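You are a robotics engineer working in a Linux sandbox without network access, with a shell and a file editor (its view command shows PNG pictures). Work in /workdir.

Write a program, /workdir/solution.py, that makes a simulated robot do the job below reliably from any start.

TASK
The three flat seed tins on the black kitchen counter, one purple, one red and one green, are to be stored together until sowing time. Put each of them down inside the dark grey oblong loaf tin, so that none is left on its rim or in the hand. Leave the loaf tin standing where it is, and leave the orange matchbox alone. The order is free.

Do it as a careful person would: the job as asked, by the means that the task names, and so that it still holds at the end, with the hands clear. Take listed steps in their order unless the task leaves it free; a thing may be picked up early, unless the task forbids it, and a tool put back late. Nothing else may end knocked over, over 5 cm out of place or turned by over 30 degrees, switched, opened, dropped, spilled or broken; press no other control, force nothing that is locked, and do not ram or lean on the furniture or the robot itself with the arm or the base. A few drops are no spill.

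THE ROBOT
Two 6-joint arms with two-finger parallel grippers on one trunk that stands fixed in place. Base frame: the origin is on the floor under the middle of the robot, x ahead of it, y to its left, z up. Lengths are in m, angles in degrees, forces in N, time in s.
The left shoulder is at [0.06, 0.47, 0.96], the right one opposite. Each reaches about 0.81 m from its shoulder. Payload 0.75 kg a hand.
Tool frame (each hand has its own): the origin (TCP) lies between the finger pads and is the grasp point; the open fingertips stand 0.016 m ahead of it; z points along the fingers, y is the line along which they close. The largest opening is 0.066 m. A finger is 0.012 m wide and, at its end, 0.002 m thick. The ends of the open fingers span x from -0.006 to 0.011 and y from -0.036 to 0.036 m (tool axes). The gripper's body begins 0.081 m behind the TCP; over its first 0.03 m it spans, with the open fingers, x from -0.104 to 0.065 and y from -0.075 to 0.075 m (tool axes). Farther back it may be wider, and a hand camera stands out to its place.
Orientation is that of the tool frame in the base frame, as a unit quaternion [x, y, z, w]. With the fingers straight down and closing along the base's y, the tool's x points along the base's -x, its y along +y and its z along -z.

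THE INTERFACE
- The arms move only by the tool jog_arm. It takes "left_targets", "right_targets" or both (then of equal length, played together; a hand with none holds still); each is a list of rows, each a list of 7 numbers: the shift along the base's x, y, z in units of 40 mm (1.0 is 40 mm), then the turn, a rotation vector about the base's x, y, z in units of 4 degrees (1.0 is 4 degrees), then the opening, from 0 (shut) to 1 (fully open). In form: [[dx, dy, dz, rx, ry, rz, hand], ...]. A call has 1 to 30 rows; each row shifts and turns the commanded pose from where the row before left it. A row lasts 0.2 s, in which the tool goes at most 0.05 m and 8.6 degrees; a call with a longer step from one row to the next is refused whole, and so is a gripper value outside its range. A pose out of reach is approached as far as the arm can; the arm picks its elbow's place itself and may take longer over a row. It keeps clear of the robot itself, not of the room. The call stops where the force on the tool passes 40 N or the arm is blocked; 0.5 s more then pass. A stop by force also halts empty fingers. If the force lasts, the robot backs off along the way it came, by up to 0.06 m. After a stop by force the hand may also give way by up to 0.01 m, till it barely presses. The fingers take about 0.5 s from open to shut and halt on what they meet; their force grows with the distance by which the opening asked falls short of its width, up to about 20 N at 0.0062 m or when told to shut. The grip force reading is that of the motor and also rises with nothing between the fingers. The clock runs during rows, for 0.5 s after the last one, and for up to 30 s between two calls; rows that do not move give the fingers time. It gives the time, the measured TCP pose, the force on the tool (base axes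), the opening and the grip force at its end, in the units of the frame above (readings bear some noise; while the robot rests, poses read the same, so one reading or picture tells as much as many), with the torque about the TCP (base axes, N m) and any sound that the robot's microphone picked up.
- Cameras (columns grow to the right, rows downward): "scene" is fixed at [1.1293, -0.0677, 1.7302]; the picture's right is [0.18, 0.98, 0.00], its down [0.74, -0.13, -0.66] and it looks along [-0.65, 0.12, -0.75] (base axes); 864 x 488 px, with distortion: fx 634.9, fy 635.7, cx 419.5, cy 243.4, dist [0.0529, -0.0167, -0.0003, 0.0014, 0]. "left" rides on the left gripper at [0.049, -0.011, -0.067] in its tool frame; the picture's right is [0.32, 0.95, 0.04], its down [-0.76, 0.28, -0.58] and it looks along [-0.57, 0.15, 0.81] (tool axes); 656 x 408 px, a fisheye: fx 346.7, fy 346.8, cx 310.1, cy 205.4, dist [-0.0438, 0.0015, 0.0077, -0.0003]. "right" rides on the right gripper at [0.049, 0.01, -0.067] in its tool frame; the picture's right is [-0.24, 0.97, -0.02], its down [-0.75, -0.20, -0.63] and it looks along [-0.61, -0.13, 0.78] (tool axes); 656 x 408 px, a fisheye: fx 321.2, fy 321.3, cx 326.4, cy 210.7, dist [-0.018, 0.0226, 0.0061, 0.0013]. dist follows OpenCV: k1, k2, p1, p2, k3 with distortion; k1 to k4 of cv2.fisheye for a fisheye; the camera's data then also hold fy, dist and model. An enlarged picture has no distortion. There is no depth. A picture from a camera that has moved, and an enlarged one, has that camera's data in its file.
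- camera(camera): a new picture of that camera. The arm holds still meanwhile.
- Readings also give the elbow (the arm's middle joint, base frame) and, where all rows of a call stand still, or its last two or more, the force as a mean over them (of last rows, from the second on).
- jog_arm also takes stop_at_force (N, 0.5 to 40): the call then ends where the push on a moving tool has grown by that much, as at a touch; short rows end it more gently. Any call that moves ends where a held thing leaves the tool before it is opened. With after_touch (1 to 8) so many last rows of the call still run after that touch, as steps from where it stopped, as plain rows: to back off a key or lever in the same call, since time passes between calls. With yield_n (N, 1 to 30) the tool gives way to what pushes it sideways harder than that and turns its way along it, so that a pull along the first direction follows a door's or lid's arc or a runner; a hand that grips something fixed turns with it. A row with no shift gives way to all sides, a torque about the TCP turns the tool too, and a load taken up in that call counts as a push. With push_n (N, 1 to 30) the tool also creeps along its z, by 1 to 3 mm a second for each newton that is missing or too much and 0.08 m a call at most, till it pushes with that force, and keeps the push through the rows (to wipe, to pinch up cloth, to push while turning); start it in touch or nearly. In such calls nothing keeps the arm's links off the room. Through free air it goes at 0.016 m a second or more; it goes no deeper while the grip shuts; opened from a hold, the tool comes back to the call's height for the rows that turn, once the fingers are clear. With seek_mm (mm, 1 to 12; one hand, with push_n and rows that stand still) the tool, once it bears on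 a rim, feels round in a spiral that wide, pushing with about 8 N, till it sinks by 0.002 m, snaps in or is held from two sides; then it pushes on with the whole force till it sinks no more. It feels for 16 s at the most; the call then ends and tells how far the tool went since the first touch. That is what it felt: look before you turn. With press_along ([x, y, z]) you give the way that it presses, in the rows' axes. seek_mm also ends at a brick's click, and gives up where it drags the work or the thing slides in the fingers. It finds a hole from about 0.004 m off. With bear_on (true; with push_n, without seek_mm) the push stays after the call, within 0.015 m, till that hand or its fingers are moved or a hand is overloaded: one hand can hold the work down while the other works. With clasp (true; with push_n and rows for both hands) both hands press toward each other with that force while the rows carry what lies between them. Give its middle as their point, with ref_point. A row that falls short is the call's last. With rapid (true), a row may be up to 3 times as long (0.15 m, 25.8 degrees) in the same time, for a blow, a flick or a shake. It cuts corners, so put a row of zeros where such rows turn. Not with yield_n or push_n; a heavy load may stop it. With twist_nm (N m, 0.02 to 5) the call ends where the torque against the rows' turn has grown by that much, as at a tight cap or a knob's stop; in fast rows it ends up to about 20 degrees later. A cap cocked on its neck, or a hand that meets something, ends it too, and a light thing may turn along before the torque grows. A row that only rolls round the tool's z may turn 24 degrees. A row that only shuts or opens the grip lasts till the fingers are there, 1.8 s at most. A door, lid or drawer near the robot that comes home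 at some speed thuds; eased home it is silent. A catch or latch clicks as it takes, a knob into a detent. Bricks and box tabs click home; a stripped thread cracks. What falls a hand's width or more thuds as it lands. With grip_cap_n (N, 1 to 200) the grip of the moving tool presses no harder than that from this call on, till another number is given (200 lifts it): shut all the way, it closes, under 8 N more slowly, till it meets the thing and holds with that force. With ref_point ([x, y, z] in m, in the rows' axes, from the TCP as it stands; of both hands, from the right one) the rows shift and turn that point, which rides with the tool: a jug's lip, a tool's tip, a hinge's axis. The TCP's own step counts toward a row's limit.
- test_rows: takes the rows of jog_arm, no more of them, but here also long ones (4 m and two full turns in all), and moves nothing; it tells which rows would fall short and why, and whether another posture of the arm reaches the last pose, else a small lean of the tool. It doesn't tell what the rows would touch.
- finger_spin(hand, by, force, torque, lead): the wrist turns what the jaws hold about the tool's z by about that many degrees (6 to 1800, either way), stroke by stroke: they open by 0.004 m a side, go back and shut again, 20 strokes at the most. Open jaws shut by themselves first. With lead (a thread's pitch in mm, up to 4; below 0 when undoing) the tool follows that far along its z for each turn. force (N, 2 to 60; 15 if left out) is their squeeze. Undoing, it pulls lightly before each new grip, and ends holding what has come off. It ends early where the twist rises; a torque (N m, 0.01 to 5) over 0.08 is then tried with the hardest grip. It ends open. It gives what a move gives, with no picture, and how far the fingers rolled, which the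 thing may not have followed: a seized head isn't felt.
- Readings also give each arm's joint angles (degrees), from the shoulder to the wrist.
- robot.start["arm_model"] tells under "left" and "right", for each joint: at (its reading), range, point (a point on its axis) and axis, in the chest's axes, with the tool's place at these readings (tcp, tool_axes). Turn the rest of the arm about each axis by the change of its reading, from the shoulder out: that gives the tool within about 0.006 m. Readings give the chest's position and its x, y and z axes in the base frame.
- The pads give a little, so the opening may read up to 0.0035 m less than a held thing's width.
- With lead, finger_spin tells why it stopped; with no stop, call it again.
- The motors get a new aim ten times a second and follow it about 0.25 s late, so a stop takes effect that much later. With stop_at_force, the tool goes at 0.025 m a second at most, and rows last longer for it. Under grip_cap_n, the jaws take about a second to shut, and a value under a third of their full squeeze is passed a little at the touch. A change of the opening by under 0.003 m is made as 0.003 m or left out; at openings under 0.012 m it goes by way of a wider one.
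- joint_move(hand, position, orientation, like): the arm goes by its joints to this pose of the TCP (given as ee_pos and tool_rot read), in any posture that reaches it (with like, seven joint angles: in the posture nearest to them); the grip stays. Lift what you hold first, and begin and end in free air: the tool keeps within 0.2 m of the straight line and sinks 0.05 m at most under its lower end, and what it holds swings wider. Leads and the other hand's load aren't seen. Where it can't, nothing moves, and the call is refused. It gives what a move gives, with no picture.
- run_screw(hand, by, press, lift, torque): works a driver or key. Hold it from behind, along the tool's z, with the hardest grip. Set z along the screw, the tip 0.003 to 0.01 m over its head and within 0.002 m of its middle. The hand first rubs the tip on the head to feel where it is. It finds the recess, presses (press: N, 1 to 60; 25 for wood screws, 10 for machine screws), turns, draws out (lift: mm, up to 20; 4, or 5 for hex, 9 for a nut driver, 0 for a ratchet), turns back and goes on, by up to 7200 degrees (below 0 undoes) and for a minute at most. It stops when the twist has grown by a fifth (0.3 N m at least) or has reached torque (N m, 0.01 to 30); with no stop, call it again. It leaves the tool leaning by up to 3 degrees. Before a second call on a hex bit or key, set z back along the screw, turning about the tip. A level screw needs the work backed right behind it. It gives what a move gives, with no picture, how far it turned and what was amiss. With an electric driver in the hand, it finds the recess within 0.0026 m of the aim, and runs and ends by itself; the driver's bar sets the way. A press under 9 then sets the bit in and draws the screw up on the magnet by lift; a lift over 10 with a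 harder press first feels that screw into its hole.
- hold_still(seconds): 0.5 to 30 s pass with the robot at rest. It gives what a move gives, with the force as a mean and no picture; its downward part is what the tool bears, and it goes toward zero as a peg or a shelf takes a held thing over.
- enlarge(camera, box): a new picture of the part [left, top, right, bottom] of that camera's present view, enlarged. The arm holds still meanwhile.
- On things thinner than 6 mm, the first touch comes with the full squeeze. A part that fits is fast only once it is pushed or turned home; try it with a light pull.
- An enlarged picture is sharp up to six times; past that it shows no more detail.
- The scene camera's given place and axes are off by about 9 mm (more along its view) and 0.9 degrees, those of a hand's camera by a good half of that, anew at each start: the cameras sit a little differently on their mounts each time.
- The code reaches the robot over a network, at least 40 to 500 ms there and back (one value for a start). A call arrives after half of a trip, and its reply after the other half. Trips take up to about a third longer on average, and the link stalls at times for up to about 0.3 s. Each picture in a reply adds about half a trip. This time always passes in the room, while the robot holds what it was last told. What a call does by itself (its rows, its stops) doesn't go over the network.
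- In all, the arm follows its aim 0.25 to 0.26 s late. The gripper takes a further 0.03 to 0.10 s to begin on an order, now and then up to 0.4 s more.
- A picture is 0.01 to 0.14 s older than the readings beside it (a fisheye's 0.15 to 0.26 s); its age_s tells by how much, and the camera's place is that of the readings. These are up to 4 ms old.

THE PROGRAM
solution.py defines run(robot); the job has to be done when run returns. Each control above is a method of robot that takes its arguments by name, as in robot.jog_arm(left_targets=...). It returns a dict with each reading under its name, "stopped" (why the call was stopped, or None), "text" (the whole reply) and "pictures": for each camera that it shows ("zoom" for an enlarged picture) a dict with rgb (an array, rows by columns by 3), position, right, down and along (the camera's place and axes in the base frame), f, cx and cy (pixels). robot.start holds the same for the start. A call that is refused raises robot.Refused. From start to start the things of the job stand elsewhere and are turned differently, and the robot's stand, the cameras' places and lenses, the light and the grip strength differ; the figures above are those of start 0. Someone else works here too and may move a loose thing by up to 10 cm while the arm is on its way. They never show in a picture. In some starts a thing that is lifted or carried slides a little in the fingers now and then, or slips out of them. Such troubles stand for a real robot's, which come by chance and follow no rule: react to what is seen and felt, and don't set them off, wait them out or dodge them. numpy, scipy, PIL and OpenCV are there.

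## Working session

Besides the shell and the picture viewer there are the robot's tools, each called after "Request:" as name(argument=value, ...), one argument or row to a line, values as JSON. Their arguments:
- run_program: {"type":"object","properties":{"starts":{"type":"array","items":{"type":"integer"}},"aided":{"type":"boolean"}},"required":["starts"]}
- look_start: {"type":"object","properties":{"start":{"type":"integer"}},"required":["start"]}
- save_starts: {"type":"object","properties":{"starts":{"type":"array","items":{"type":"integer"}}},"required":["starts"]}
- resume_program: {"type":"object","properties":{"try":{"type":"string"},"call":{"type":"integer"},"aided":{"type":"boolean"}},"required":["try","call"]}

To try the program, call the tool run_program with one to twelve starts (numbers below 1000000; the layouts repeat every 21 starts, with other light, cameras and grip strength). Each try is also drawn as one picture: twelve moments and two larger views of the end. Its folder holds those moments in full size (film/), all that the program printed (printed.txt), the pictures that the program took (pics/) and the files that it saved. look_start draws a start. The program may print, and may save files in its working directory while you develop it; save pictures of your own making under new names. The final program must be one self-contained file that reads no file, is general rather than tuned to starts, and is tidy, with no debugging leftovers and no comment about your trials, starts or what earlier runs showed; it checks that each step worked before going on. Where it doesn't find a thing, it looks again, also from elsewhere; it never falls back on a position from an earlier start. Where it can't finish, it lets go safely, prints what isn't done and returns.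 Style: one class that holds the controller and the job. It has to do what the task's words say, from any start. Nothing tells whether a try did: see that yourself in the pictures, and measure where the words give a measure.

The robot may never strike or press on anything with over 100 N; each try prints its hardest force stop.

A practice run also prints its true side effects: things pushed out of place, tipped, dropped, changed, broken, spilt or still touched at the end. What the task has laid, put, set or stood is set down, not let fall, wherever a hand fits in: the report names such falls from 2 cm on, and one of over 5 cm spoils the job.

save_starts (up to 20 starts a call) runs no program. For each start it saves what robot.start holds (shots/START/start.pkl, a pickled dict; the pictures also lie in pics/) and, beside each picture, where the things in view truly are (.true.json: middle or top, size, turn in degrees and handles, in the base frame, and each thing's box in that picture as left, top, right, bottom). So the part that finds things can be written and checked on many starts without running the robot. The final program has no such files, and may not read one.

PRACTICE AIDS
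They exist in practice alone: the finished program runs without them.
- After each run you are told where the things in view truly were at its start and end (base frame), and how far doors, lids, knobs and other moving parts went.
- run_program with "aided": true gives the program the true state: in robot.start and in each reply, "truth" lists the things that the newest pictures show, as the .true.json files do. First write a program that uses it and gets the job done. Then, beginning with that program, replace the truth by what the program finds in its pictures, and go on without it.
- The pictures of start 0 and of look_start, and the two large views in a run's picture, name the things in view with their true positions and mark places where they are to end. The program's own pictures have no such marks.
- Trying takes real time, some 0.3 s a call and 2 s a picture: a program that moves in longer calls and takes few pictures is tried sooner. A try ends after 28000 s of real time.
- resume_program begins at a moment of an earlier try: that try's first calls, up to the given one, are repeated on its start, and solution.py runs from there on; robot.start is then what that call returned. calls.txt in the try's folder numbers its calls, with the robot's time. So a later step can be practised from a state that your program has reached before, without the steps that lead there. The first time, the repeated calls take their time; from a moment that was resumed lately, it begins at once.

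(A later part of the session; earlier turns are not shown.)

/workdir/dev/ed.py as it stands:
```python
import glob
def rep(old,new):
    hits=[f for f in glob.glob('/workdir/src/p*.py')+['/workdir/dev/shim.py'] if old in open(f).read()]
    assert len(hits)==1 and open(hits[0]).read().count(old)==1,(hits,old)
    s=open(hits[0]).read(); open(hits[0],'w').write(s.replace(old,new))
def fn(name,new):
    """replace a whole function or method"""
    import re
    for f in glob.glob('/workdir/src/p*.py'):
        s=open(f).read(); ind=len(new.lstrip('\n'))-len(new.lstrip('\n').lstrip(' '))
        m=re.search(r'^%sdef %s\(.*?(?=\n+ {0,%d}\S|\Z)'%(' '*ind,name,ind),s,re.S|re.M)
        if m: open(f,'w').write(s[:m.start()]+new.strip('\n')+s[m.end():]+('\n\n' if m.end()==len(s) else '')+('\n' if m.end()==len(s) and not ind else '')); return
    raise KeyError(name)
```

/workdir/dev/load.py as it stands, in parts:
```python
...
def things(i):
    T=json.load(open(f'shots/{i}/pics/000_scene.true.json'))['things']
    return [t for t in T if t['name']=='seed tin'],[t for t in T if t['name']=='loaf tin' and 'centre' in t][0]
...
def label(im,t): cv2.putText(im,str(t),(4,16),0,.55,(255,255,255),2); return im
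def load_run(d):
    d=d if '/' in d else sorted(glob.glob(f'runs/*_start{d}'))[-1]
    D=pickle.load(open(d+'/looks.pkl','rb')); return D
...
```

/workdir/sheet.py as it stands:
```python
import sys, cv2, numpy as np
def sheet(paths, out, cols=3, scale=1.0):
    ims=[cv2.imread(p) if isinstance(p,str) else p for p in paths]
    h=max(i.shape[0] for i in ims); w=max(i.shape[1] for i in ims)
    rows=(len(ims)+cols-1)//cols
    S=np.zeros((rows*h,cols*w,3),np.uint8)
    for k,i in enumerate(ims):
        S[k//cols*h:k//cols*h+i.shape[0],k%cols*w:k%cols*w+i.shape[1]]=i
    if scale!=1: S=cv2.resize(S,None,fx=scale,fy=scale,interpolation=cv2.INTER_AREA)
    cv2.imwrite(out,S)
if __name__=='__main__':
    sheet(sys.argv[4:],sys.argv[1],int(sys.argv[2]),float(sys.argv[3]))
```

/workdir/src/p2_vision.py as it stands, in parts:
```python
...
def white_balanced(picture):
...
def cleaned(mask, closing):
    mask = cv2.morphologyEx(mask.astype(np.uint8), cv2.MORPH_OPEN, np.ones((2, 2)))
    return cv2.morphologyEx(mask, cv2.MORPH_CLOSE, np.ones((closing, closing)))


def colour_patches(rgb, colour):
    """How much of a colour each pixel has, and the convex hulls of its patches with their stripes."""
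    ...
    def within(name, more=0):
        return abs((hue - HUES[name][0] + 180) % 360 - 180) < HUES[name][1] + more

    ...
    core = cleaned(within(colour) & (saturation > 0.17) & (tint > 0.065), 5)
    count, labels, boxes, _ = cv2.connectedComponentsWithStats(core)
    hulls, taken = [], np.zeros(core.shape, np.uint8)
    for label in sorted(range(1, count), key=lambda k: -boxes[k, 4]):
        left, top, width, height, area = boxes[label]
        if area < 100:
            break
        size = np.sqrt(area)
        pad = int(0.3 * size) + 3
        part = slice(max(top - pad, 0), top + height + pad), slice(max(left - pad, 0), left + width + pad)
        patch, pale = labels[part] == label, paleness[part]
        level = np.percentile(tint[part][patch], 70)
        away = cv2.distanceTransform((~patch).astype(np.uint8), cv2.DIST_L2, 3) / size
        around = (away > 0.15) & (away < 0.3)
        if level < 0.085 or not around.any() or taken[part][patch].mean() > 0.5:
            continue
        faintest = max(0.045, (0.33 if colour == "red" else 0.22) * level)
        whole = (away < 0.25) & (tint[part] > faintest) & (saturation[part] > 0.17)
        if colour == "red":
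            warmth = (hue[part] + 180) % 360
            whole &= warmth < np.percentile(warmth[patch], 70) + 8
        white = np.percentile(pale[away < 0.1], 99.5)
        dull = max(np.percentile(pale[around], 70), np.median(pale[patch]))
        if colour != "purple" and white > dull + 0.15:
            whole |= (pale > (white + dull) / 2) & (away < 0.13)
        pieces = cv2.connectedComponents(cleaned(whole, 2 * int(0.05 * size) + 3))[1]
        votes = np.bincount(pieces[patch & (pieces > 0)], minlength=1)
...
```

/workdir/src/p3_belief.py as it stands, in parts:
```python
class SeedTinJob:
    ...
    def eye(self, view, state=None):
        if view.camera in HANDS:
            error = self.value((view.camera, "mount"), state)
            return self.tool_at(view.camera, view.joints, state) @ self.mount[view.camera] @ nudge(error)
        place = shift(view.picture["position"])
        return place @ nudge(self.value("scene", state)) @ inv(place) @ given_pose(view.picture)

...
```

```bash
cd /workdir && cat build.sh dev/shim.py dev/load.py dev/show.py dev/t_see.py; ls runs | tail -40
```

```text
#!/bin/sh
cd /workdir
if [ "$1" = final ]; then cat src/p*.py > solution.py; else cat src/p*.py dev/shim.py > solution.py; fi
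python3 -m py_compile solution.py


# ======== development only
import pickle, time, traceback, copy
np.set_printoptions(precision=1, suppress=True, linewidth=250)
LOG = open('log.txt', 'w')
def say(*a): print(*a, file=LOG, flush=True)
def f1(v): return ' '.join('%.1f' % x for x in np.ravel(v))
STATE = ('belief','holder','loaf_found','matchbox','firm_ground','joints','opening','mount','reading')
class Tap:
    def __init__(s, r): s.r = r; s.start = r.start; s.Refused = r.Refused; s.n = 0; s.last = None
    def __getattr__(s, k):
        def f(**a):
            s.n += 1
            try: rep = getattr(s.r, k)(**a); s.last = rep
            except s.Refused as e: say('  !! REFUSED', s.n, k, e); print('REFUSED', k, str(e)[:200]); raise
            if rep.get('stopped') or 'out of reach' in rep['text'] or 'sound' in rep['text']: say('  !!', s.n, k, rep.get('stopped'), [l for l in rep['text'].split('\n') if 'reach' in l or 'sound' in l])
            if rep.get('stopped') or 'out of reach' in rep['text']: s.why = 'force' if 'force' in str(rep.get('stopped')) else str(rep.get('stopped'))[:90]
            return rep
        return f
class Dev(SeedTinJob):
    looks = []; fits = []; events = []; moves = []
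    def send(self, hand, commands): self.cmds = np.array(commands); return super().send(hand, commands)
    def ev(self, *a): say(*a); self.events.append(' '.join(map(str, a)))
    def fit_tin(self, view, name, rays, belief, holder, needed, weight):
        fit = super().fit_tin(view, name, rays, belief, holder, needed, weight); self.fits.append((name[0], len(rays), round(float(fit.support)), round(float(fit.surprise)))); return fit
    def calibrate_mount(self, view):
        super().calibrate_mount(view); say('  mount', view.camera, f1(self.value((view.camera, 'mount'))[:3] / MM), view.camera not in self.finger_fields)
    def seek_tin(self, view, name, outlines, lies):
        n = len(self.fits); r = super().seek_tin(view, name, outlines, lies)
        self.fits[n:] = [('FLAT' if lies is FLAT else 'ANY',) + max(self.fits[n:], key=lambda f: f[2])] if self.fits[n:] else []
        return r
    def see_tin(self, view, name):
        known = name in self.holder; b = known and self.pose(name); r = super().see_tin(view, name)
        if r and known and norm(origin(b) - origin(self.pose(name))) > 0.014: self.ev('refound', name, round(norm(origin(b) - origin(self.pose(name))) / MM), '@%d' % len(self.looks))
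        return r
    def fit_rim(self, *a):
        r = super().fit_rim(*a); self.fits.append(('L', len(getattr(r, 'misses', [])), round(float(r.support)), round(float(getattr(r, 'surprise', 0))))); return r
    def see_loaf(self, view):
        b = self.pose('loaf'); k = self.loaf_found; r = super().see_loaf(view)
        if k and far_apart(b, self.pose('loaf')): self.ev('loaf moved', round(norm(origin(b) - origin(self.pose('loaf'))) / MM))
        return r
    def search_for(self, name): self.ev('SEARCH', name); return super().search_for(name)
    def look(self, camera, zoom_on=None):
        before = copy.deepcopy({k: getattr(self, k) for k in STATE}); self.fits = []; t = time.process_time()
        seen = super().look(camera, zoom_on); rep = self.robot.last
        pic = dict(list(rep['pictures'].values())[0]); pic['rgb'] = cv2.imencode('.png', pic['rgb'])[1]
        self.looks.append(dict(camera=camera, zoom_on=zoom_on, before=before, after=copy.deepcopy({k: getattr(self, k) for k in STATE}), picture=pic, seen=seen, truth=rep.get('truth'), call=self.robot.n))
        say(' look', len(self.looks) - 1, '#%d' % self.robot.n, camera, 'zoom' if zoom_on is not None else '', sorted(seen), ' '.join('/'.join(map(str, f)) for f in self.fits), 't%.1f' % (time.process_time() - t))
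        T = rep.get('truth') or []
        lf = [t for t in T if t['name'] == 'loaf tin' and 'centre' in t]
        if lf: self.lf = lf[0]
        if T and hasattr(self, 'lf'):
            lf = self.lf; L = self.pose('loaf'); yaw = self.value('loaf')[2]; d = ((lf['yaw'] + 90) * DEG - yaw + np.pi / 2) % np.pi - np.pi / 2
            TL = shift([*lf['centre'][:2], lf['foot_top_z'][0]]) @ turn('z', yaw + d); out = ['loaf', f1((origin(L) - origin(TL)) / MM), f1(d / DEG), 'size', f1((self.size('loaf')[[1, 0, 2]] - lf['size']) / MM)]
            for n in self.holder:
                p = origin(TL @ inv(L) @ self.pose(n)); c = [t for t in T if t['name'] == 'seed tin']
                if c and n in seen: t = min(c, key=lambda t: norm(p - t['centre'])); out += ['|', n[0], f1((p - t['centre']) / MM), 'tilt', t.get('tilt'), round(np.arccos(abs(self.pose(n)[2, 2])) / DEG)]
            say('      err', *out, '| tin', f1(self.size('tin') / MM))
        return seen
    def trace(self, hand, poses, *a):
        q0 = self.joints[hand]; goal = self.joints_for(hand, self.reachable(hand, poses[-1])); h0 = self.heading[hand].copy(); es = self.extra_sag[hand].copy(); fr = self.friction[hand].copy()
        r = super().trace(hand, poses, *a); e = inv(poses[-1]) @ self.pose(hand)
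        self.moves.append(dict(n=self.robot.n, hand=hand, q0=q0, goal=goal, q=self.joints[hand], h0=h0, h=self.heading[hand].copy(), cmd=self.cmds, ok=r, es=es, fr=fr, e=origin(self.pose(hand)) - origin(poses[-1]), F=self.reading[hand + '_wrist_force'], holds=self.holds(hand)))
        say('   move #%d' % self.robot.n, hand[0], 'z %.0f' % ((poses[-1][2, 3] - self.value('counter')[0]) / MM), 'e_tool', f1(origin(e) / MM), 'dz %.1f' % ((self.pose(hand)[2, 3] - poses[-1][2, 3]) / MM), 'q', (self.joints[hand] / DEG).round().astype(int), 'F', f1(self.reading[hand + '_wrist_force']), 'gap', f1(self.gap(hand) / MM), '' if r else 'STOPPED')
        if not r: self.ev('stop(%s)' % self.robot.why)
        return r
    def set_fingers(self, hand, *a, **k):
        r = super().set_fingers(hand, *a, **k); say('   fingers #%d' % self.robot.n, f1(self.opening[hand] / MM), '->', f1(self.gap(hand) / MM), self.reading[hand + '_finger_force'], 'tin', f1(self.size('tin') / MM)); return r
    def plan_grip(self, *a):
        g = super().plan_grip(*a); say('  grip', a[0], f1(g.row / [1, DEG, DEG, DEG, MM]), 'cost %.0f' % g.cost, 'onward', a[3][a[0]].round()); return g
    def plan_push(self, hand, taker, name, *a):
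        g = super().plan_push(hand, taker, name, *a); t = self.pose(name); e = self.pushes(t, g.row[None, :7])[0][-1, 0]
        say('  push', hand, taker, f1(g.row / [1, 1, DEG, MM, DEG, DEG, DEG, 1, DEG]), 'cost %.0f' % g.cost, 'expect', f1((origin(e) - origin(t))[:2] / MM), f1(turn_between(t, e)[2] / DEG)); return g
    def set_down_costs(self, *a):
        self.quiet = True; r = super().set_down_costs(*a); self.quiet = False; return r
    def plan_set_down(self, hand, held, *a, **k):
        p = super().plan_set_down(hand, held, *a, **k)
        if not getattr(self, 'quiet', False): say('  put', f1(p.row / [MM, MM, DEG, DEG, DEG]), 'cost %.0f' % p.cost, 'tin z %.0f' % (((p.pose @ held)[2, 3] - self.value('counter')[0]) / MM), 'held', f1(origin(held) / MM), 'pitch %.0f' % (np.arctan(held[0, 2] / held[2, 2]) / -DEG))
        return p
    def store(self, name): say('STORE', name); self.events.append(name[0].upper()); return super().store(name)
    def push(self, *a): self.ev('slide'); return super().push(*a)
    def pick_up(self, *a): r = super().pick_up(*a); say('pick', r); self.events.extend([] if r else ['NOPICK']); return r
    def set_down(self, *a): r = super().set_down(*a); say('put', r); self.events.append('ok' if r else 'NOPUT'); return r
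def run(robot):
    job = Dev(Tap(robot)); t = time.process_time()
    try: job.run()
    except Exception: say(traceback.format_exc()); print(traceback.format_exc()[-900:])
    pickle.dump(dict(start=robot.start, looks=job.looks, moves=job.moves), open('looks.pkl', 'wb'))
    print(' '.join(job.events), '| calls', job.robot.n, 'looks', len(job.looks), 'clock', job.reading['clock'], 'cpu %.0f' % (time.process_time() - t))
import sys,pickle,json,time,glob
sys.path.insert(0,'.')
exec(''.join(open(f).read() for f in sorted(glob.glob('src/p*.py'))))
np.set_printoptions(precision=1,suppress=True,linewidth=200)
def start(i): return pickle.load(open(f'shots/{i}/start.pkl','rb'))
def things(i):
    T=json.load(open(f'shots/{i}/pics/000_scene.true.json'))['things']
    return [t for t in T if t['name']=='seed tin'],[t for t in T if t['name']=='loaf tin' and 'centre' in t][0]
def true_job(i):
    j=SeedTinJob(SimpleNamespace(start=start(i))); T,lf=things(i); m=j.belief.mean
    m[SLOT['counter']]=lf['foot_top_z'][0]; s=T[0]['size']; m[SLOT['tin size']]=s[0],s[1]/s[0],s[2]
    s=lf['size']; m[SLOT['loaf size']]=s[1],s[0]/s[1],s[2]; m[SLOT['loaf']]=*lf['centre'][:2],(lf['yaw']+90)*DEG
    for n,t in zip(TINS,T): m[SLOT[n]]=*t['centre'][:2],0,t['yaw']*DEG,0,0; j.holder[n]='counter'
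    return j
def box_wire(size):
    h=size/2-1.5*MM; P=[]
    for a in range(3):
        for s in (-1,1):
            for t in (-1,1):
                u=np.linspace(-1,1,9); q=np.roll(np.c_[u,0*u+s,0*u+t],a,1)*h; P.append(q)
    return P
def overlay(j,camera,pic,zoom=1,crop=None,size=None,outl=True):
    j.robot=SimpleNamespace(start=j.robot.start,camera=lambda camera:{'pictures':{camera:pic}}); ff=j.finger_fields; j.finger_fields={}
    v=j.take_view(camera); j.finger_fields=ff
    im=(255*(pic['rgb'][...,::-1]/255)**.7).astype(np.uint8).copy(); E=inv(j.eye(v)); off=np.zeros(2)
    if crop is not None:
        c=project(pic,transform(E,origin(j.pose(crop))[None]))[0] if isinstance(crop,str) else np.array(crop); off=np.round(c-np.array(size)/2/zoom)
    size=size or (int(im.shape[1]*zoom),int(im.shape[0]*zoom))
    im=cv2.warpAffine(im,np.c_[np.eye(2),-off]*zoom,size)
    def px(u): return np.round((u-off)*zoom*16).astype(np.int32)
    P=transform(E@j.pose('loaf'),rim_line(j.size('loaf'))); n=unit(np.cross(np.roll(P,-1,0)-np.roll(P,1,0),E[:3,2]))
    for s in (-1,1):
        for u in px(project(pic,P+s*RIM_HALF*n)): cv2.circle(im,tuple(map(int,u)),14,(0,255,255),-1,cv2.LINE_AA,4)
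    for nme in TINS:
        if nme in j.holder:
            for w in box_wire(j.size('tin')): cv2.polylines(im,[px(project(pic,transform(E@j.pose(nme),w)))],False,(255,255,0),1,cv2.LINE_AA,4)
        if outl:
            for r in j.outlines(v,nme):
                for u in px(project(pic,r)): cv2.circle(im,tuple(map(int,u)),20,(0,140,255),-1,cv2.LINE_AA,4)
    return im
from sheet import sheet
def label(im,t): cv2.putText(im,str(t),(4,16),0,.55,(255,255,255),2); return im
def load_run(d):
    d=d if '/' in d else sorted(glob.glob(f'runs/*_start{d}'))[-1]
    D=pickle.load(open(d+'/looks.pkl','rb')); return D
def restore(D,k,when='after'):
    l=D['looks'][k]; pic=dict(l['picture']); pic['rgb']=cv2.imdecode(pic['rgb'],1)
    j=SeedTinJob(SimpleNamespace(start=D['start'],camera=lambda camera:{'pictures':{camera:pic}},enlarge=lambda **k:{'pictures':{'zoom':pic}}))
    import copy; j.__dict__.update(copy.deepcopy(l[when]))
    for h in HANDS:
        if j.belief.cov[SLOT[h,'mount'],SLOT[h,'mount']][0,0]<1e-5: del j.finger_fields[h]
    return j,l,pic
exec(open('dev/load.py').read())
ims=[]
for a in sys.argv[1:]:
    run_,ks=a.split(':'); D=load_run(run_)
    for k in ks.split(','):
        j,l,pic=restore(D,int(k)); z=(2,'loaf',(656,408)) if l['camera']=='scene' and l['zoom_on'] is None else (.76,) if l['camera']=='scene' else ()
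        ims.append(label(overlay(j,l['camera'],pic,*z),f"{run_}:{k} {''.join(s[0] for s in sorted(l['seen']))}"))
sheet(ims,'pics/a.png',3 if len(ims)!=4 else 2,.9)
# replays recorded looks with the current code and compares with what was recorded
exec(open('dev/load.py').read())
def errs(j,T,lf):
    L=j.pose('loaf'); yaw=j.value('loaf')[2]; d=((lf['yaw']+90)*DEG-yaw+np.pi/2)%np.pi-np.pi/2
    TL=shift([*lf['centre'][:2],lf['foot_top_z'][0]])@turn('z',yaw+d); c=[t for t in T if t['name']=='seed tin']; out={}
    for n in j.holder:
        p=origin(TL@inv(L)@j.pose(n))
        if c:
            t=min(c,key=lambda t:norm(p-t['centre'])); out[n]=(round(norm(p-t['centre'])/MM,1), round(np.arccos(abs(j.pose(n)[2,2]))/DEG), t.get('tilt'))
    return out
n=0;t0=time.process_time()
for d in sorted(sum([glob.glob(g) for g in sys.argv[1:]],[])):
    D=load_run(d); lf=None
    for k in range(1,len(D['looks'])):
        j,l,pic=restore(D,k,'before'); T=l['truth'] or []
        lf=([t for t in T if t['name']=='loaf tin' and 'centre' in t] or [lf])[0]
        if lf is None: continue
        if l['camera'] in HANDS and l['camera'] in j.finger_fields: continue
        seen=j.look(l['camera'],l['zoom_on']); n+=1
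        o,_,_=restore(D,k,'after'); a,b=errs(o,T,lf),errs(j,T,lf)
        for t in TINS:
            if (t in seen)!=(t in l['seen']) or t in a and t in b and (norm(origin(o.pose(t))-origin(j.pose(t)))>2.5*MM):
                print(d[5:],k,l['camera'],t,l['before']['holder'].get(t),'old',t in l['seen'],a.get(t),'new',t in seen,b.get(t),flush=True)
print(n,'looks',time.process_time()-t0)
018_start41
018_start54
019_start42
019_start46
019_start47
019_start48
019_start51
019_start57
019_start58
019_start59
019_start60
019_start61
019_start67
019_start75
020_start46
020_start48
020_start51
020_start75
021_start51
021_start62
021_start63
021_start64
021_start65
021_start66
021_start68
021_start75
022_start75
023_start75
024_start75
025_start62
026_start64
026_start69
026_start70
026_start71
026_start73
026_start76
026_start77
026_start78
026_start79
026_start82
```

```bash
cd /workdir && head -c 9000 runs/026_start70/log.txt; python3 dev/show.py 70:0,1,2,3,4,5
```

```text
   move #1 l z 230 e_tool 1.2 0.2 -3.7 dz 3.7 q [  0 -29  97   0 111   0] F 8.5 -0.5 8.3 gap 65.9 
   move #3 r z 230 e_tool 3.3 -0.4 -5.1 dz 5.1 q [ -1 -29  96   1 112   0] F 8.4 0.8 9.9 gap 65.9 
 look 0 #5 scene  ['green', 'loaf', 'purple', 'red'] L/92/31/0 FLAT/p/72/51/0 FLAT/r/73/57/6 FLAT/g/66/51/1 t3.1
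STORE purple
   move #6 r z 120 e_tool -1.6 -0.4 3.3 dz -3.6 q [29 14 86 23 94 42] F -12.1 -8.5 -4.4 gap 65.9 
  mount right 3.5 4.2 -2.9 True
 look 1 #8 right  ['purple'] p/56/40/5 p/38/36/0 FLAT/p/56/0/1 L/0/0/0 L/0/0/0 t0.5
      err loaf -2.7 6.8 4.0 0.3 size 3.5 1.9 -2.2 | p -2.5 -0.0 0.2 tilt 0 0 | tin 54.8 74.8 18.5
  grip left -0.1 40.0 -5.8 12.9 -12.0 cost 498 onward [51. 51. 52. 44. 30. 47. 37.]
  grip right 1.0 15.0 0.0 0.2 0.0 cost 1 onward [3. 0. 1. 3. 0. 1. 5.]
   move #9 r z 120 e_tool -1.3 2.1 0.8 dz -1.0 q [29 14 81 24 99 44] F -0.3 0.0 -9.5 gap 65.9 
   move #10 r z 120 e_tool -0.4 -1.1 1.7 dz -1.7 q [29  6 87 13 91 74] F 14.3 7.3 7.4 gap 65.9 
   move #13 r z 78 e_tool -0.1 -0.2 1.5 dz -1.5 q [29  8 93 13 84 72] F 1.5 -0.3 7.0 gap 65.9 
 look 2 #14 right  ['purple'] p/54/34/0 p/41/31/0 FLAT/p/54/0/0 L/0/0/0 L/0/0/0 t0.2
      err loaf -3.3 6.9 3.6 0.3 size 3.8 2.1 -2.2 | p -2.6 -0.3 0.2 tilt 0 0 | tin 54.9 74.9 18.5
   move #15 r z 41 e_tool -0.7 -0.5 0.4 dz -0.5 q [31  9 99 14 75 71] F 3.3 1.1 7.1 gap 65.9 
refound purple 101 @3
 look 3 #16 right  ['purple'] p/52/0/6 p/40/0/4 FLAT/p/52/0/0 ANY/p/52/40/8 L/0/0/0 L/0/0/0 t0.9
      err loaf -2.7 6.0 3.9 0.3 size 3.5 1.9 -2.2 | p 10.1 51.8 85.4 tilt 0 80 | tin 54.7 74.7 18.5
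pick False
   move #17 r z 120 e_tool 0.7 -1.3 0.4 dz -0.2 q [31  5 87 13 90 75] F -0.4 1.1 -8.9 gap 65.9 
refound purple 100 @4
 look 4 #18 scene  ['green', 'loaf', 'purple', 'red'] L/92/39/0 L/92/35/0 L/92/32/0 r/74/70/1 r/76/71/1 g/65/60/0 g/68/60/0 p/70/0/17 FLAT/p/70/49/0 t0.8
      err loaf -2.0 5.1 4.2 0.3 size 2.9 1.8 -2.2 | p -1.5 -0.3 0.4 tilt 0 0 | r 2.7 -2.8 0.4 tilt 0 0 | g 6.4 3.7 0.4 tilt 0 0 | tin 54.3 74.1 18.8
STORE purple
   move #19 r z 120 e_tool -0.2 1.9 2.3 dz -2.0 q [26  6 89 24 90 64] F 0.4 2.6 5.0 gap 65.9 
 look 5 #21 right  ['purple'] p/54/35/1 p/43/36/2 FLAT/p/54/0/1 L/0/0/0 L/0/0/0 t0.2
      err loaf -3.6 6.6 4.1 0.4 size 3.3 1.9 -2.2 | p -1.6 -0.9 0.4 tilt 0 0 | tin 54.5 74.1 18.8
  grip left -0.4 40.0 -6.1 13.1 -12.0 cost 497 onward [50. 48. 49. 43. 38. 42. 31.]
  grip right -0.1 -17.4 0.0 0.1 -0.1 cost 1 onward [2. 0. 1. 3. 1. 1. 5.]
   move #23 r z 120 e_tool 1.3 -0.5 2.6 dz -2.9 q [  29    7   86   14   91 -108] F -8.1 -6.0 -6.0 gap 65.9 
   move #26 r z 80 e_tool -0.5 -1.3 -1.6 dz 1.7 q [  29    7   93   15   84 -111] F 1.8 -0.1 7.5 gap 65.9 
 look 6 #27 right  [] p/38/0/4 p/27/0/1 L/0/0/0 L/0/0/0 t0.1
      err loaf -3.7 6.7 4.2 0.4 size 3.3 2.0 -2.1 | tin 54.5 74.1 18.8
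pick False
   move #28 r z 120 e_tool -1.1 -0.6 -0.5 dz 0.8 q [  29    6   87   15   91 -108] F 0.5 0.4 -9.3 gap 65.9 
 look 7 #29 scene  ['green', 'loaf', 'purple', 'red'] L/92/39/0 L/92/36/0 L/92/32/0 r/74/69/1 r/75/69/1 g/65/59/0 g/68/60/0 p/70/51/0 p/71/55/0 FLAT/p/70/0/1 t0.7
      err loaf -3.3 6.2 4.2 0.5 size 3.0 1.9 -2.2 | p -1.4 -0.8 0.6 tilt 0 0 | r 2.7 -3.1 0.5 tilt 0 0 | g 6.9 3.6 0.6 tilt 0 0 | tin 54.3 73.8 19.1
STORE purple
   move #30 r z 120 e_tool 0.0 0.4 -0.6 dz 0.6 q [  53  -10  104  -22   67 -144] F 8.5 10.3 6.7 gap 65.9 
 look 8 #32 right  ['purple'] p/57/0/1 p/34/31/0 FLAT/p/57/0/1 L/0/0/0 L/0/0/0 t0.2
      err loaf -3.3 7.9 4.4 0.6 size 2.9 1.8 -2.2 | p -1.3 -0.8 0.5 tilt 0 0 | tin 54.3 73.8 19.1
  grip left -1.0 40.0 -6.0 12.9 -12.0 cost 461 onward [46. 47. 48. 41. 35. 29. 27.]
  grip right -0.8 15.0 0.0 0.1 0.1 cost 0 onward [2. 0. 0. 3. 0. 0. 3.]
   move #33 r z 120 e_tool -0.5 0.3 -0.6 dz 0.5 q [ 55   5  87 -17  89 -80] F -7.0 -11.1 -8.3 gap 65.9 
   move #36 r z 78 e_tool 0.3 -0.3 0.2 dz -0.1 q [ 55   6  94 -18  82 -78] F 1.1 1.7 7.1 gap 65.9 
 look 9 #37 right  ['purple'] p/51/0/1 p/35/30/1 FLAT/p/51/0/1 L/0/0/0 L/0/0/0 t0.2
      err loaf -3.9 6.5 3.9 0.5 size 3.2 2.0 -2.1 | p -1.6 -1.0 0.5 tilt 0 0 | tin 54.4 73.9 19.1
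   move #38 r z 41 e_tool 1.6 1.8 0.7 dz -0.2 q [ 53   6 101 -18  74 -77] F 0.9 3.1 7.0 gap 65.9 
   move #39 r z 41 e_tool 0.1 0.8 0.0 dz -0.0 q [ 53   7 101 -18  74 -78] F -6.6 -11.2 -5.6 gap 65.9 
 look 10 #40 right  ['purple'] p/58/0/3 p/36/29/3 FLAT/p/58/0/1 L/0/0/0 L/0/0/0 t0.2
      err loaf -4.8 5.8 3.9 0.5 size 4.1 2.5 -2.1 | p -2.2 -1.6 0.5 tilt 0 0 | tin 54.6 74.3 19.0
   move #41 r z 18 e_tool -1.2 -0.5 1.0 dz -1.2 q [ 53   8 105 -19  68 -77] F 1.2 3.8 6.9 gap 65.9 
 look 11 #42 right  ['purple'] p/39/0/1 p/36/26/6 L/0/0/0 L/0/0/0 t0.1
      err loaf -5.7 5.4 3.2 0.4 size 5.2 3.0 -2.0 | p -2.9 -2.3 0.5 tilt 0 0 | tin 54.9 74.8 18.9
   fingers #43 0.0 -> 0.0 14.4 tin 54.9 74.8 18.9
pick False
   fingers #44 8.0 -> 8.1 0.0 tin 54.9 74.8 18.9
   move #45 r z 120 e_tool -0.1 0.6 0.0 dz -0.0 q [ 52   3  90 -18  87 -82] F -0.2 0.2 -10.2 gap 8.1 
 look 12 #46 scene  ['green', 'loaf', 'purple', 'red'] L/92/40/0 L/92/36/0 L/92/33/0 r/74/70/0 r/76/71/1 g/65/58/0 g/69/55/0 p/70/46/1 p/71/48/1 FLAT/p/70/0/1 t0.8
      err loaf -5.5 5.5 3.1 0.5 size 5.0 3.0 -2.0 | p -1.2 -0.8 0.5 tilt 0 0 | r 3.6 -4.7 0.5 tilt 0 0 | g 6.5 5.6 0.5 tilt 0 0 | tin 54.9 74.6 19.0
STORE red
   move #47 r z 120 e_tool 0.7 0.1 -2.6 dz 2.7 q [  32   32   54  -29   82 -117] F -18.2 -11.3 -9.5 gap 65.9 
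 look 13 #49 right  ['red'] r/62/0/4 r/27/25/1 FLAT/r/62/0/4 L/0/0/0 L/0/0/0 t0.3
      err loaf -5.5 3.6 2.5 0.3 size 5.8 3.4 -1.9 | r 3.9 -5.1 0.5 tilt 0 0 | tin 54.9 74.7 19.1
  grip left -0.5 -38.0 -8.6 -14.3 11.8 cost 13425 onward [50. 48. 48. 44. 33. 29. 28.]
  grip right 0.4 -25.1 0.0 0.1 0.1 cost 1 onward [2. 0. 1. 4. 1. 1. 5.]
   move #50 r z 120 e_tool 2.4 -1.3 1.4 dz -2.3 q [ 15  21  70  13  67 -40] F 18.5 5.7 6.6 gap 65.9 
   move #53 r z 81 e_tool 1.3 -1.9 -1.2 dz 0.6 q [ 14  22  77  14  59 -42] F 3.1 0.2 7.4 gap 65.9 
 look 14 #54 right  ['red'] r/42/0/3 r/27/25/1 L/0/0/0 L/0/0/0 t0.1
      err loaf -5.9 3.9 2.1 0.3 size 5.9 3.5 -1.9 | r 4.0 -5.3 0.5 tilt 0 0 | tin 55.0 74.9 19.1
   move #55 r z 44 e_tool -0.4 1.7 -1.5 dz 1.5 q [ 16  26  78  15  54 -43] F 3.1 -0.5 6.6 gap 65.9 
   move #56 r z 44 e_tool 0.7 0.6 -0.3 dz -0.1 q [ 16  26  78  15  54 -44] F -16.7 -4.1 -3.5 gap 65.9 
 look 15 #57 right  ['red'] r/40/0/1 r/28/18/1 L/0/0/0 L/0/0/0 t0.1
      err loaf -5.4 3.7 1.9 0.3 size 6.0 3.5 -1.9 | r 4.1 -5.4 0.5 tilt 0 0 | tin 55.0 74.9 19.1
   move #58 r z 21 e_tool 0.3 0.4 0.6 dz -0.7 q [ 17  29  78  15  51 -44] F -15.2 -5.4 -0.8 gap 65.9 
 look 16 #59 right  [] r/36/0/2 r/27/0/2 L/0/0/0 L/0/0/0 t0.1
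      err loaf -5.4 3.7 1.9 0.3 size 6.0 3.5 -1.9 | tin 55.0 74.9 19.1
pick False
   move #60 r z 120 e_tool 0.1 0.7 0.8 dz -0.7 q [ 17  26  63  13  68 -38] F -2.4 -0.1 -9.2 gap 65.9 
 look 17 #61 scene  ['green', 'loaf', 'purple', 'red'] L/92/38/0 L/92/35/0 L/92/31/0 r/75/72/0 r/76/72/0 g/66/60/0 g/69/62/0 p/70/51/1 p/71/50/1 FLAT/p/70/47/1 t0.7
      err loaf -5.2 3.6 1.9 0.3 size 5.7 3.5 -1.9 | p -2.0 -1.6 0.6 tilt 0 0 | r 4.0 -5.5 0.6 tilt 0 0 | g 7.0 6.3 0.6 tilt 0 0 | tin 54.9 74.6 19.2
STORE red
   move #62 r z 120 e_tool 1.2 -0.7 -1.9 dz 2.3 q [ 33  38  45 -31  91 -95] F -7.6 -6.1 -1.5 gap 65.9 
 look 18 #64 right  ['red'] r/62/0/2 r/33/31/1 FLAT/r/62/0/4 L/0/0/0 L/0/0/0 t0.3
      err loaf -4.9 3.4 2.4 0.3 size 5.7 3.5 -2.0 | r 4.1 -5.4 0.6 tilt 0 0 | tin 54.9 74.6 19.2
  grip left -0.2 -38.0 -8.6 -14.3 12.0 cost 13429 onward [52. 57. 49. 44. 29. 31. 27.]
  grip right 0.8 -20.4 -0.0 0.0 -0.0 cost 1 onward [2. 0. 1. 3. 1. 1. 5.]
   move #65 r z 120 e_tool -1.0 0.3 2.4 dz -1.9 q [ 16  26  63  10  73 -38] F 22.3 7.1 7.2 gap 65.9 
   move #68 r z 81 e_tool 1.2 -1.2 1.3 dz -1.6 q [ 16  26  70  10  65 -40] F 3.2 1.9 7.4 gap 65.9 
 look 19 #69 right  ['red'] r/43/0/2 r/29/26/0 L/0/0/0 L/0/0/0 t0.1
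      err loaf -5.0 3.5 2.1 0.3 size 5.8 3.6 -1.9 | r 4.1 -5.5 0.6 tilt 0 0 | tin 54.9 74.7 19.2
   move #70 r z 44 e_tool 0.3 -1.8 -0.9 dz 0.8 q [ 17  29  72  11  61 -40] F 3.6 1.5 7.3 gap 65.9 
   move #71 r z 44 e_tool 0.4 -0.4 -0.1 dz -0.1 q [ 17  29  72  10  60 -40] F 21.0 5.0 3.2 gap 65.9 
 look 20 #72 right  ['red'] r/45/0/1 r/29/21/2 FLAT/r/45/0/1 L/0/0/0 L/0/0/0 t0.2
      err loaf -5.3 3.0 2.1 0.3 size 5.7 3.5 -1.9 | r 4.0 -5.5 0.6 tilt 0 0 | tin 54.9 74.6 19.2
   move #73 r z 21 e_tool -0.3 1.2 -0.5 dz 0.6 q [ 18  32  73  11  57 -40] F 3.7 1.3 7.0 gap 65.9 
 look 21 #74 right  ['red'] r/42/0/2 r/29/22/1 L/0/0/0 L/0/0/0 t0.1
      err loaf -5.2 2.7 2.0 0.2 size 5.7 3.6 -1.9 | r 4.1 -5.6 0.6 tilt 0 0 | tin 54.9 74.7 19.2
   fingers #75 0.0 -> 0.0 15.7 tin 54.9 74.7 19.2
pick False
   fingers #76 8.0 -> 8.1 0.0 tin 54.9 74.7 19.2
   move #77 r z 120 e_tool 0.1 0.2 -0.0 dz 0.0 q [ 18  29  58   9  75 -36] F -3.1 -1.1 -9.3 gap 8.1 
 look 22 #78 scene  ['green', 'loaf', 'purple', 'red'] L/92/38/0 L/92/35/0 L/92/31/0 r/75/71/0 r/76/72/0 g/66/60/0 g/69/61/0 p/66/48/0 p/66/47/0 FLAT/p/66/0/1 t0.7
      err loaf -5.0 2.5 1.8 0.2 size 5.6 3.6 -1.9 | p -2.1 -
```

View /workdir/pics/a.png

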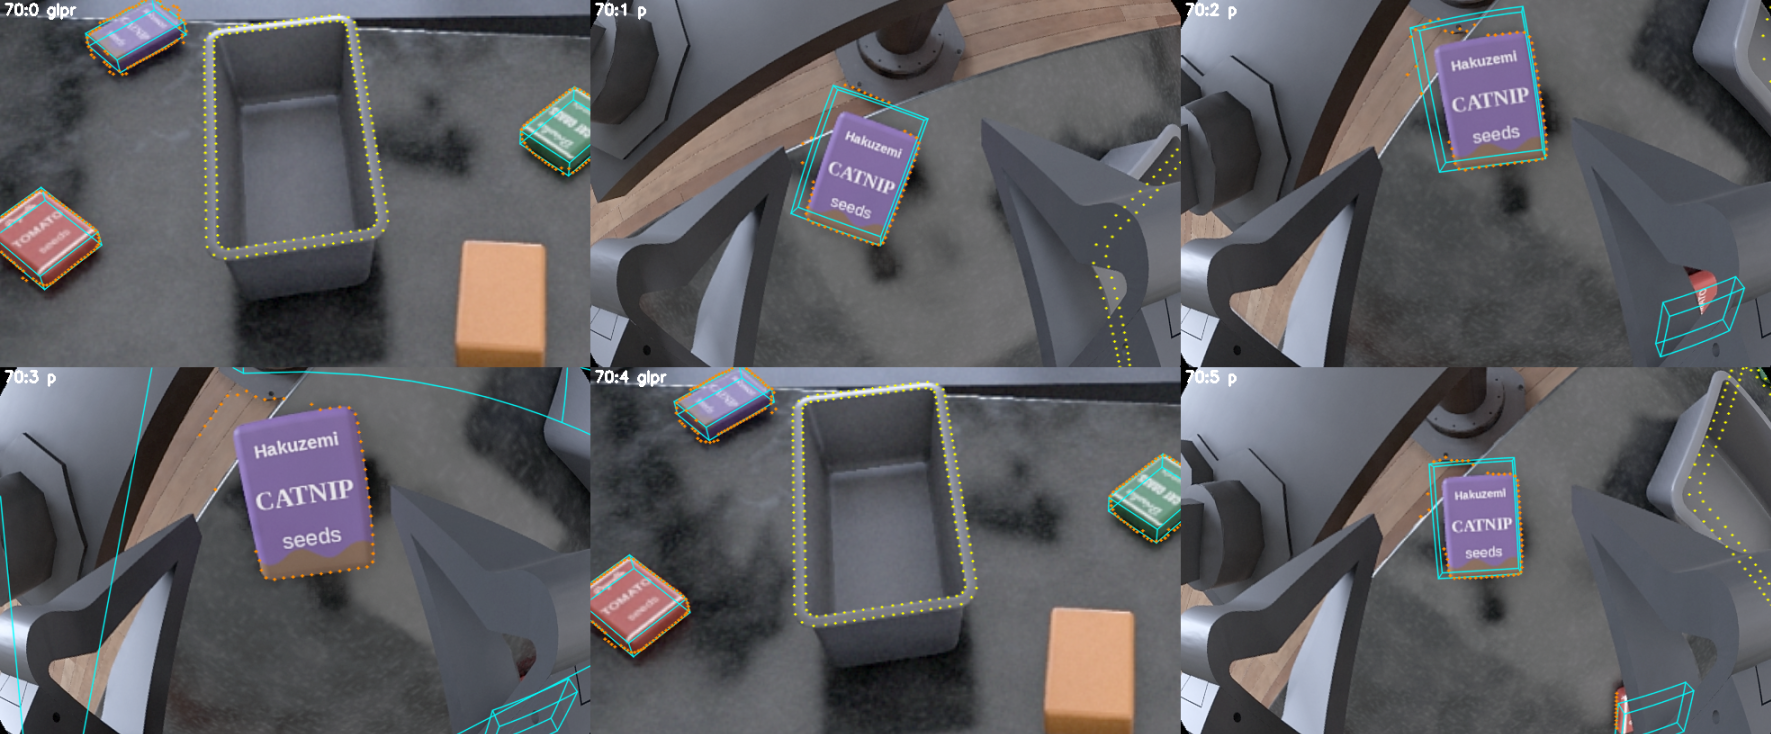

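```bash
cd /workdir && grep -n "STORE green" runs/026_start70/log.txt | head -3; awk '/STORE green/{c++} c>=1 && c<=2' runs/026_start70/log.txt | grep -v "move\|grip" | head -50 | cut -c1-190; python3 -c "
exec(open('dev/load.py').read())
print(things(70))"
```

```text
132:STORE green
157:STORE green
177:STORE green
STORE green
  mount left 2.4 -2.3 0.4 True
 look 29 #102 left  ['green'] g/69/65/1 g/60/47/1 L/0/0/0 L/0/0/0 t0.4
      err loaf -4.8 0.9 -1.0 0.1 size 5.7 3.8 -1.9 | g 7.5 6.8 0.7 tilt 0 0 | tin 54.9 74.5 19.3
  push left left 2.0 -0.6 1.8 15.6 -16.1 0.0 0.3 -0.5 34.4 cost 33 expect 11.5 7.5 -5.6
  push right right 3.0 0.2 36.1 88.5 26.9 -46.4 -32.7 0.9 34.4 cost 150 expect -42.0 40.1 -23.4
  push left right 0.0 -0.1 -0.3 137.3 24.6 1.7 -0.2 -0.7 -28.0 cost 19 expect -107.2 -58.1 -37.1
slide
 look 30 #107 left  ['green'] g/35/32/3 g/33/31/3 L/0/0/0 L/0/0/0 t0.1
      err loaf -5.3 -0.9 0.9 0.0 size 4.9 3.3 -1.9 | g 7.3 5.8 0.7 tilt 0 0 | tin 54.6 74.2 19.4
   fingers #108 4.0 -> 4.8 0.0 tin 54.6 74.2 19.4
 look 31 #116 scene  ['green', 'loaf', 'purple', 'red'] L/92/38/0 L/92/34/0 L/92/31/0 r/74/73/0 r/76/75/0 p/71/46/0 p/71/54/0 FLAT/p/71/0/1 FLAT/g/65/46/0 t0.9
      err loaf -5.3 -0.8 0.8 0.0 size 4.8 3.3 -1.9 | p -2.1 -1.2 0.7 tilt 0 0 | r 3.7 -5.3 0.7 tilt 0 0 | g 3.8 4.9 0.7 tilt 0 0 | tin 54.5 74.0 19.5
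STORE green
 look 32 #119 left  ['green'] g/73/59/5 g/59/42/1 FLAT/g/73/53/1 L/0/0/0 L/0/0/0 t0.3
      err loaf -4.9 -3.1 1.5 -0.0 size 3.5 2.7 -1.9 | g 4.8 4.1 0.7 tilt 0 0 | tin 54.2 73.7 19.4
 look 33 #124 right  ['green'] g/61/0/10 g/43/32/1 FLAT/g/61/0/9 L/0/0/0 L/0/0/0 t0.4
      err loaf -4.5 -3.1 2.7 -0.0 size 3.0 2.3 -2.0 | g 4.9 3.2 0.7 tilt 0 0 | tin 54.0 73.4 19.4
 look 34 #130 right  [] g/41/0/1 g/23/0/0 L/0/0/0 L/0/0/0 t0.1
      err loaf -4.4 -3.1 2.7 -0.0 size 3.0 2.3 -2.0 | tin 54.0 73.4 19.4
pick False
 look 35 #132 scene  ['green', 'loaf', 'purple', 'red'] L/92/40/0 L/92/36/0 L/92/33/0 r/74/70/0 r/75/72/0 g/64/54/0 g/67/55/0 p/70/55/0 p/70/58/0 FLAT/p/70/49/0 t0.7
      err loaf -4.4 -3.0 2.8 -0.1 size 2.9 2.3 -2.0 | p -1.3 -0.1 0.7 tilt 0 0 | r 2.9 -3.8 0.7 tilt 0 0 | g 4.6 3.1 0.7 tilt 0 0 | tin 54.0 73.3 19.5
([{'name': 'seed tin', 'centre': [0.311, -0.259, 0.928], 'size': [0.052, 0.072, 0.017], 'yaw': 43.0, 'tilt': 0, 'foot_top_z': [0.919, 0.937], 'box': [228, 268, 282, 307]}, {'name': 'seed tin', 'centre': [0.54, -0.281, 0.928], 'size': [0.052, 0.072, 0.017], 'yaw': 142.0, 'tilt': 0, 'foot_top_z': [0.919, 0.937], 'box': [172, 372, 236, 426]}, {'name': 'seed tin', 'centre': [0.435, 0.127, 0.928], 'size': [0.052, 0.072, 0.017], 'yaw': -135.0, 'tilt': 0, 'foot_top_z': [0.919, 0.937], 'box': [469, 315, 525, 361]}], {'name': 'loaf tin', 'centre': [0.487, -0.096, 0.955], 'size': [0.242, 0.126, 0.072], 'yaw': -171.0, 'tilt': 0, 'foot_top_z': [0.919, 0.992], 'box': [293, 275, 396, 433]})
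```

```bash
cd /workdir && cp -r src src_bak_026 && python3 - <<'E'
exec(open('/workdir/dev/ed.py').read())
rep('''        whole = (away < 0.25) & (tint[part] > faintest) & (saturation[part] > 0.17)
        if colour == "red":''','''        whole = (tint[part] > faintest) & (saturation[part] > 0.17)
        if colour == "purple":
            browns = cv2.connectedComponents(cleaned(whole & ~within(colour, 8)[part], 3))[1]
            ground = np.isin(browns, browns[(away > 0.29) & (browns > 0)])
            whole[ground], tint[part][ground] = False, 0
        whole &= away < 0.25
        if colour == "red":''')
E
cat > dev/t_hull.py <<'E'
exec(open('dev/load.py').read())
O={}; exec(''.join(open(f).read() for f in sorted(glob.glob('src_bak_026/p[12]*.py'))),O)
from multiprocessing import Pool
def one(d):
    D=load_run(d); out=[]; n=0
    for k,l in enumerate(D['looks']):
        pic=dict(l['picture']); pic['rgb']=cv2.imdecode(pic['rgb'],1); rgb=white_balanced(pic)
        a=O['colour_patches'](rgb,'purple')[1]; b=colour_patches(rgb,'purple')[1]
        if not a or not b: continue
        n+=1; A,B=[cv2.contourArea(h[0].astype(np.float32)) for h in (a,b)]
        if abs(A-B)>0.02*A:
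            im=(255*(pic['rgb'][...,::-1]/255)**.7).astype(np.uint8).copy(); c=a[0].mean(0); r=np.ptp(a[0],axis=0).max()*.9; z=100/r
            im=cv2.warpAffine(im,np.c_[np.eye(2),-(c-r)]*z,(200,200))
            for h,col in ((a[0],(0,255,255)),(b[0],(255,255,0))): cv2.polylines(im,[np.round((h-c+r)*z).astype(np.int32)],True,col,1)
            out.append(label(im,f"{d.split('start')[1]}:{k}"))
    return n,out
R=Pool(2).map(one,sorted(sum([glob.glob(g) for g in sys.argv[1:]],[])))
ims=sum([r[1][:6] for r in R],[]); print(sum(r[0] for r in R),[len(r[1]) for r in R]); sheet(ims[:54],'pics/a.png',9,1)
E
time OMP_NUM_THREADS=1 python3 dev/t_hull.py 'runs/019*' 'runs/021*' 'runs/026*'
```

```text
1073 [2, 9, 5, 6, 11, 5, 7, 11, 7, 6, 12, 1, 3, 11, 8, 22, 32, 9, 2, 3, 12, 3, 32, 9, 5, 19, 2, 11, 6, 17]
real	0m35.361s
user	1m6.034s
sys	0m0.897s
```

View /workdir/pics/a.png

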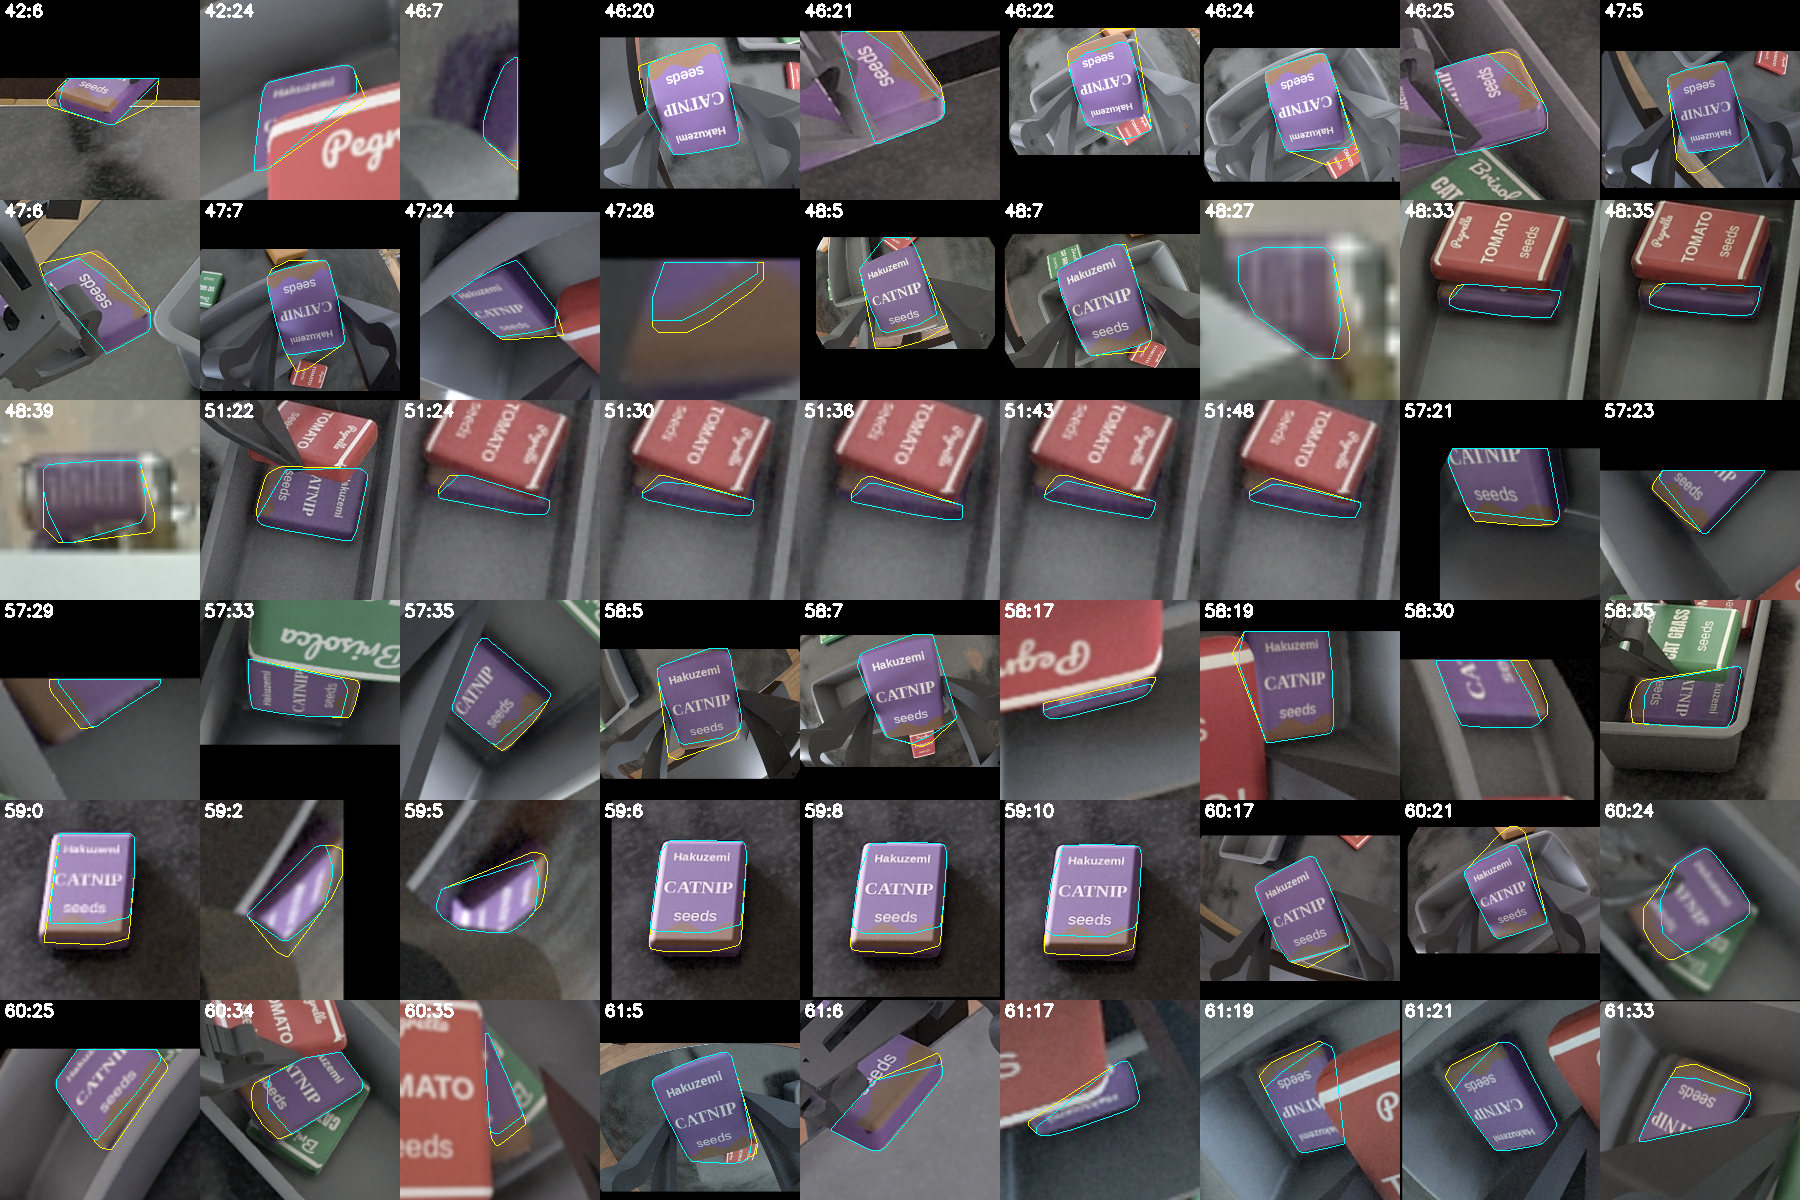

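```bash
cd /workdir && python3 - <<'E'
exec(open('/workdir/dev/ed.py').read())
rep('browns[(away > 0.29) & (browns > 0)]','browns[(away > 0.48) & (browns > 0)]')
rep('pad = int(0.3 * size) + 3','pad = int(0.5 * size) + 3')
E
sed -i 's/r\[1\]\[:6\]/r[1][:4]/' dev/t_hull.py
time OMP_NUM_THREADS=1 python3 dev/t_hull.py 'runs/019*' 'runs/026*'
```

```text
784 [2, 4, 5, 4, 9, 1, 2, 2, 3, 2, 5, 1, 3, 0, 23, 4, 0, 14, 0, 10, 2, 12]
real	0m24.166s
user	0m46.644s
sys	0m0.364s
```

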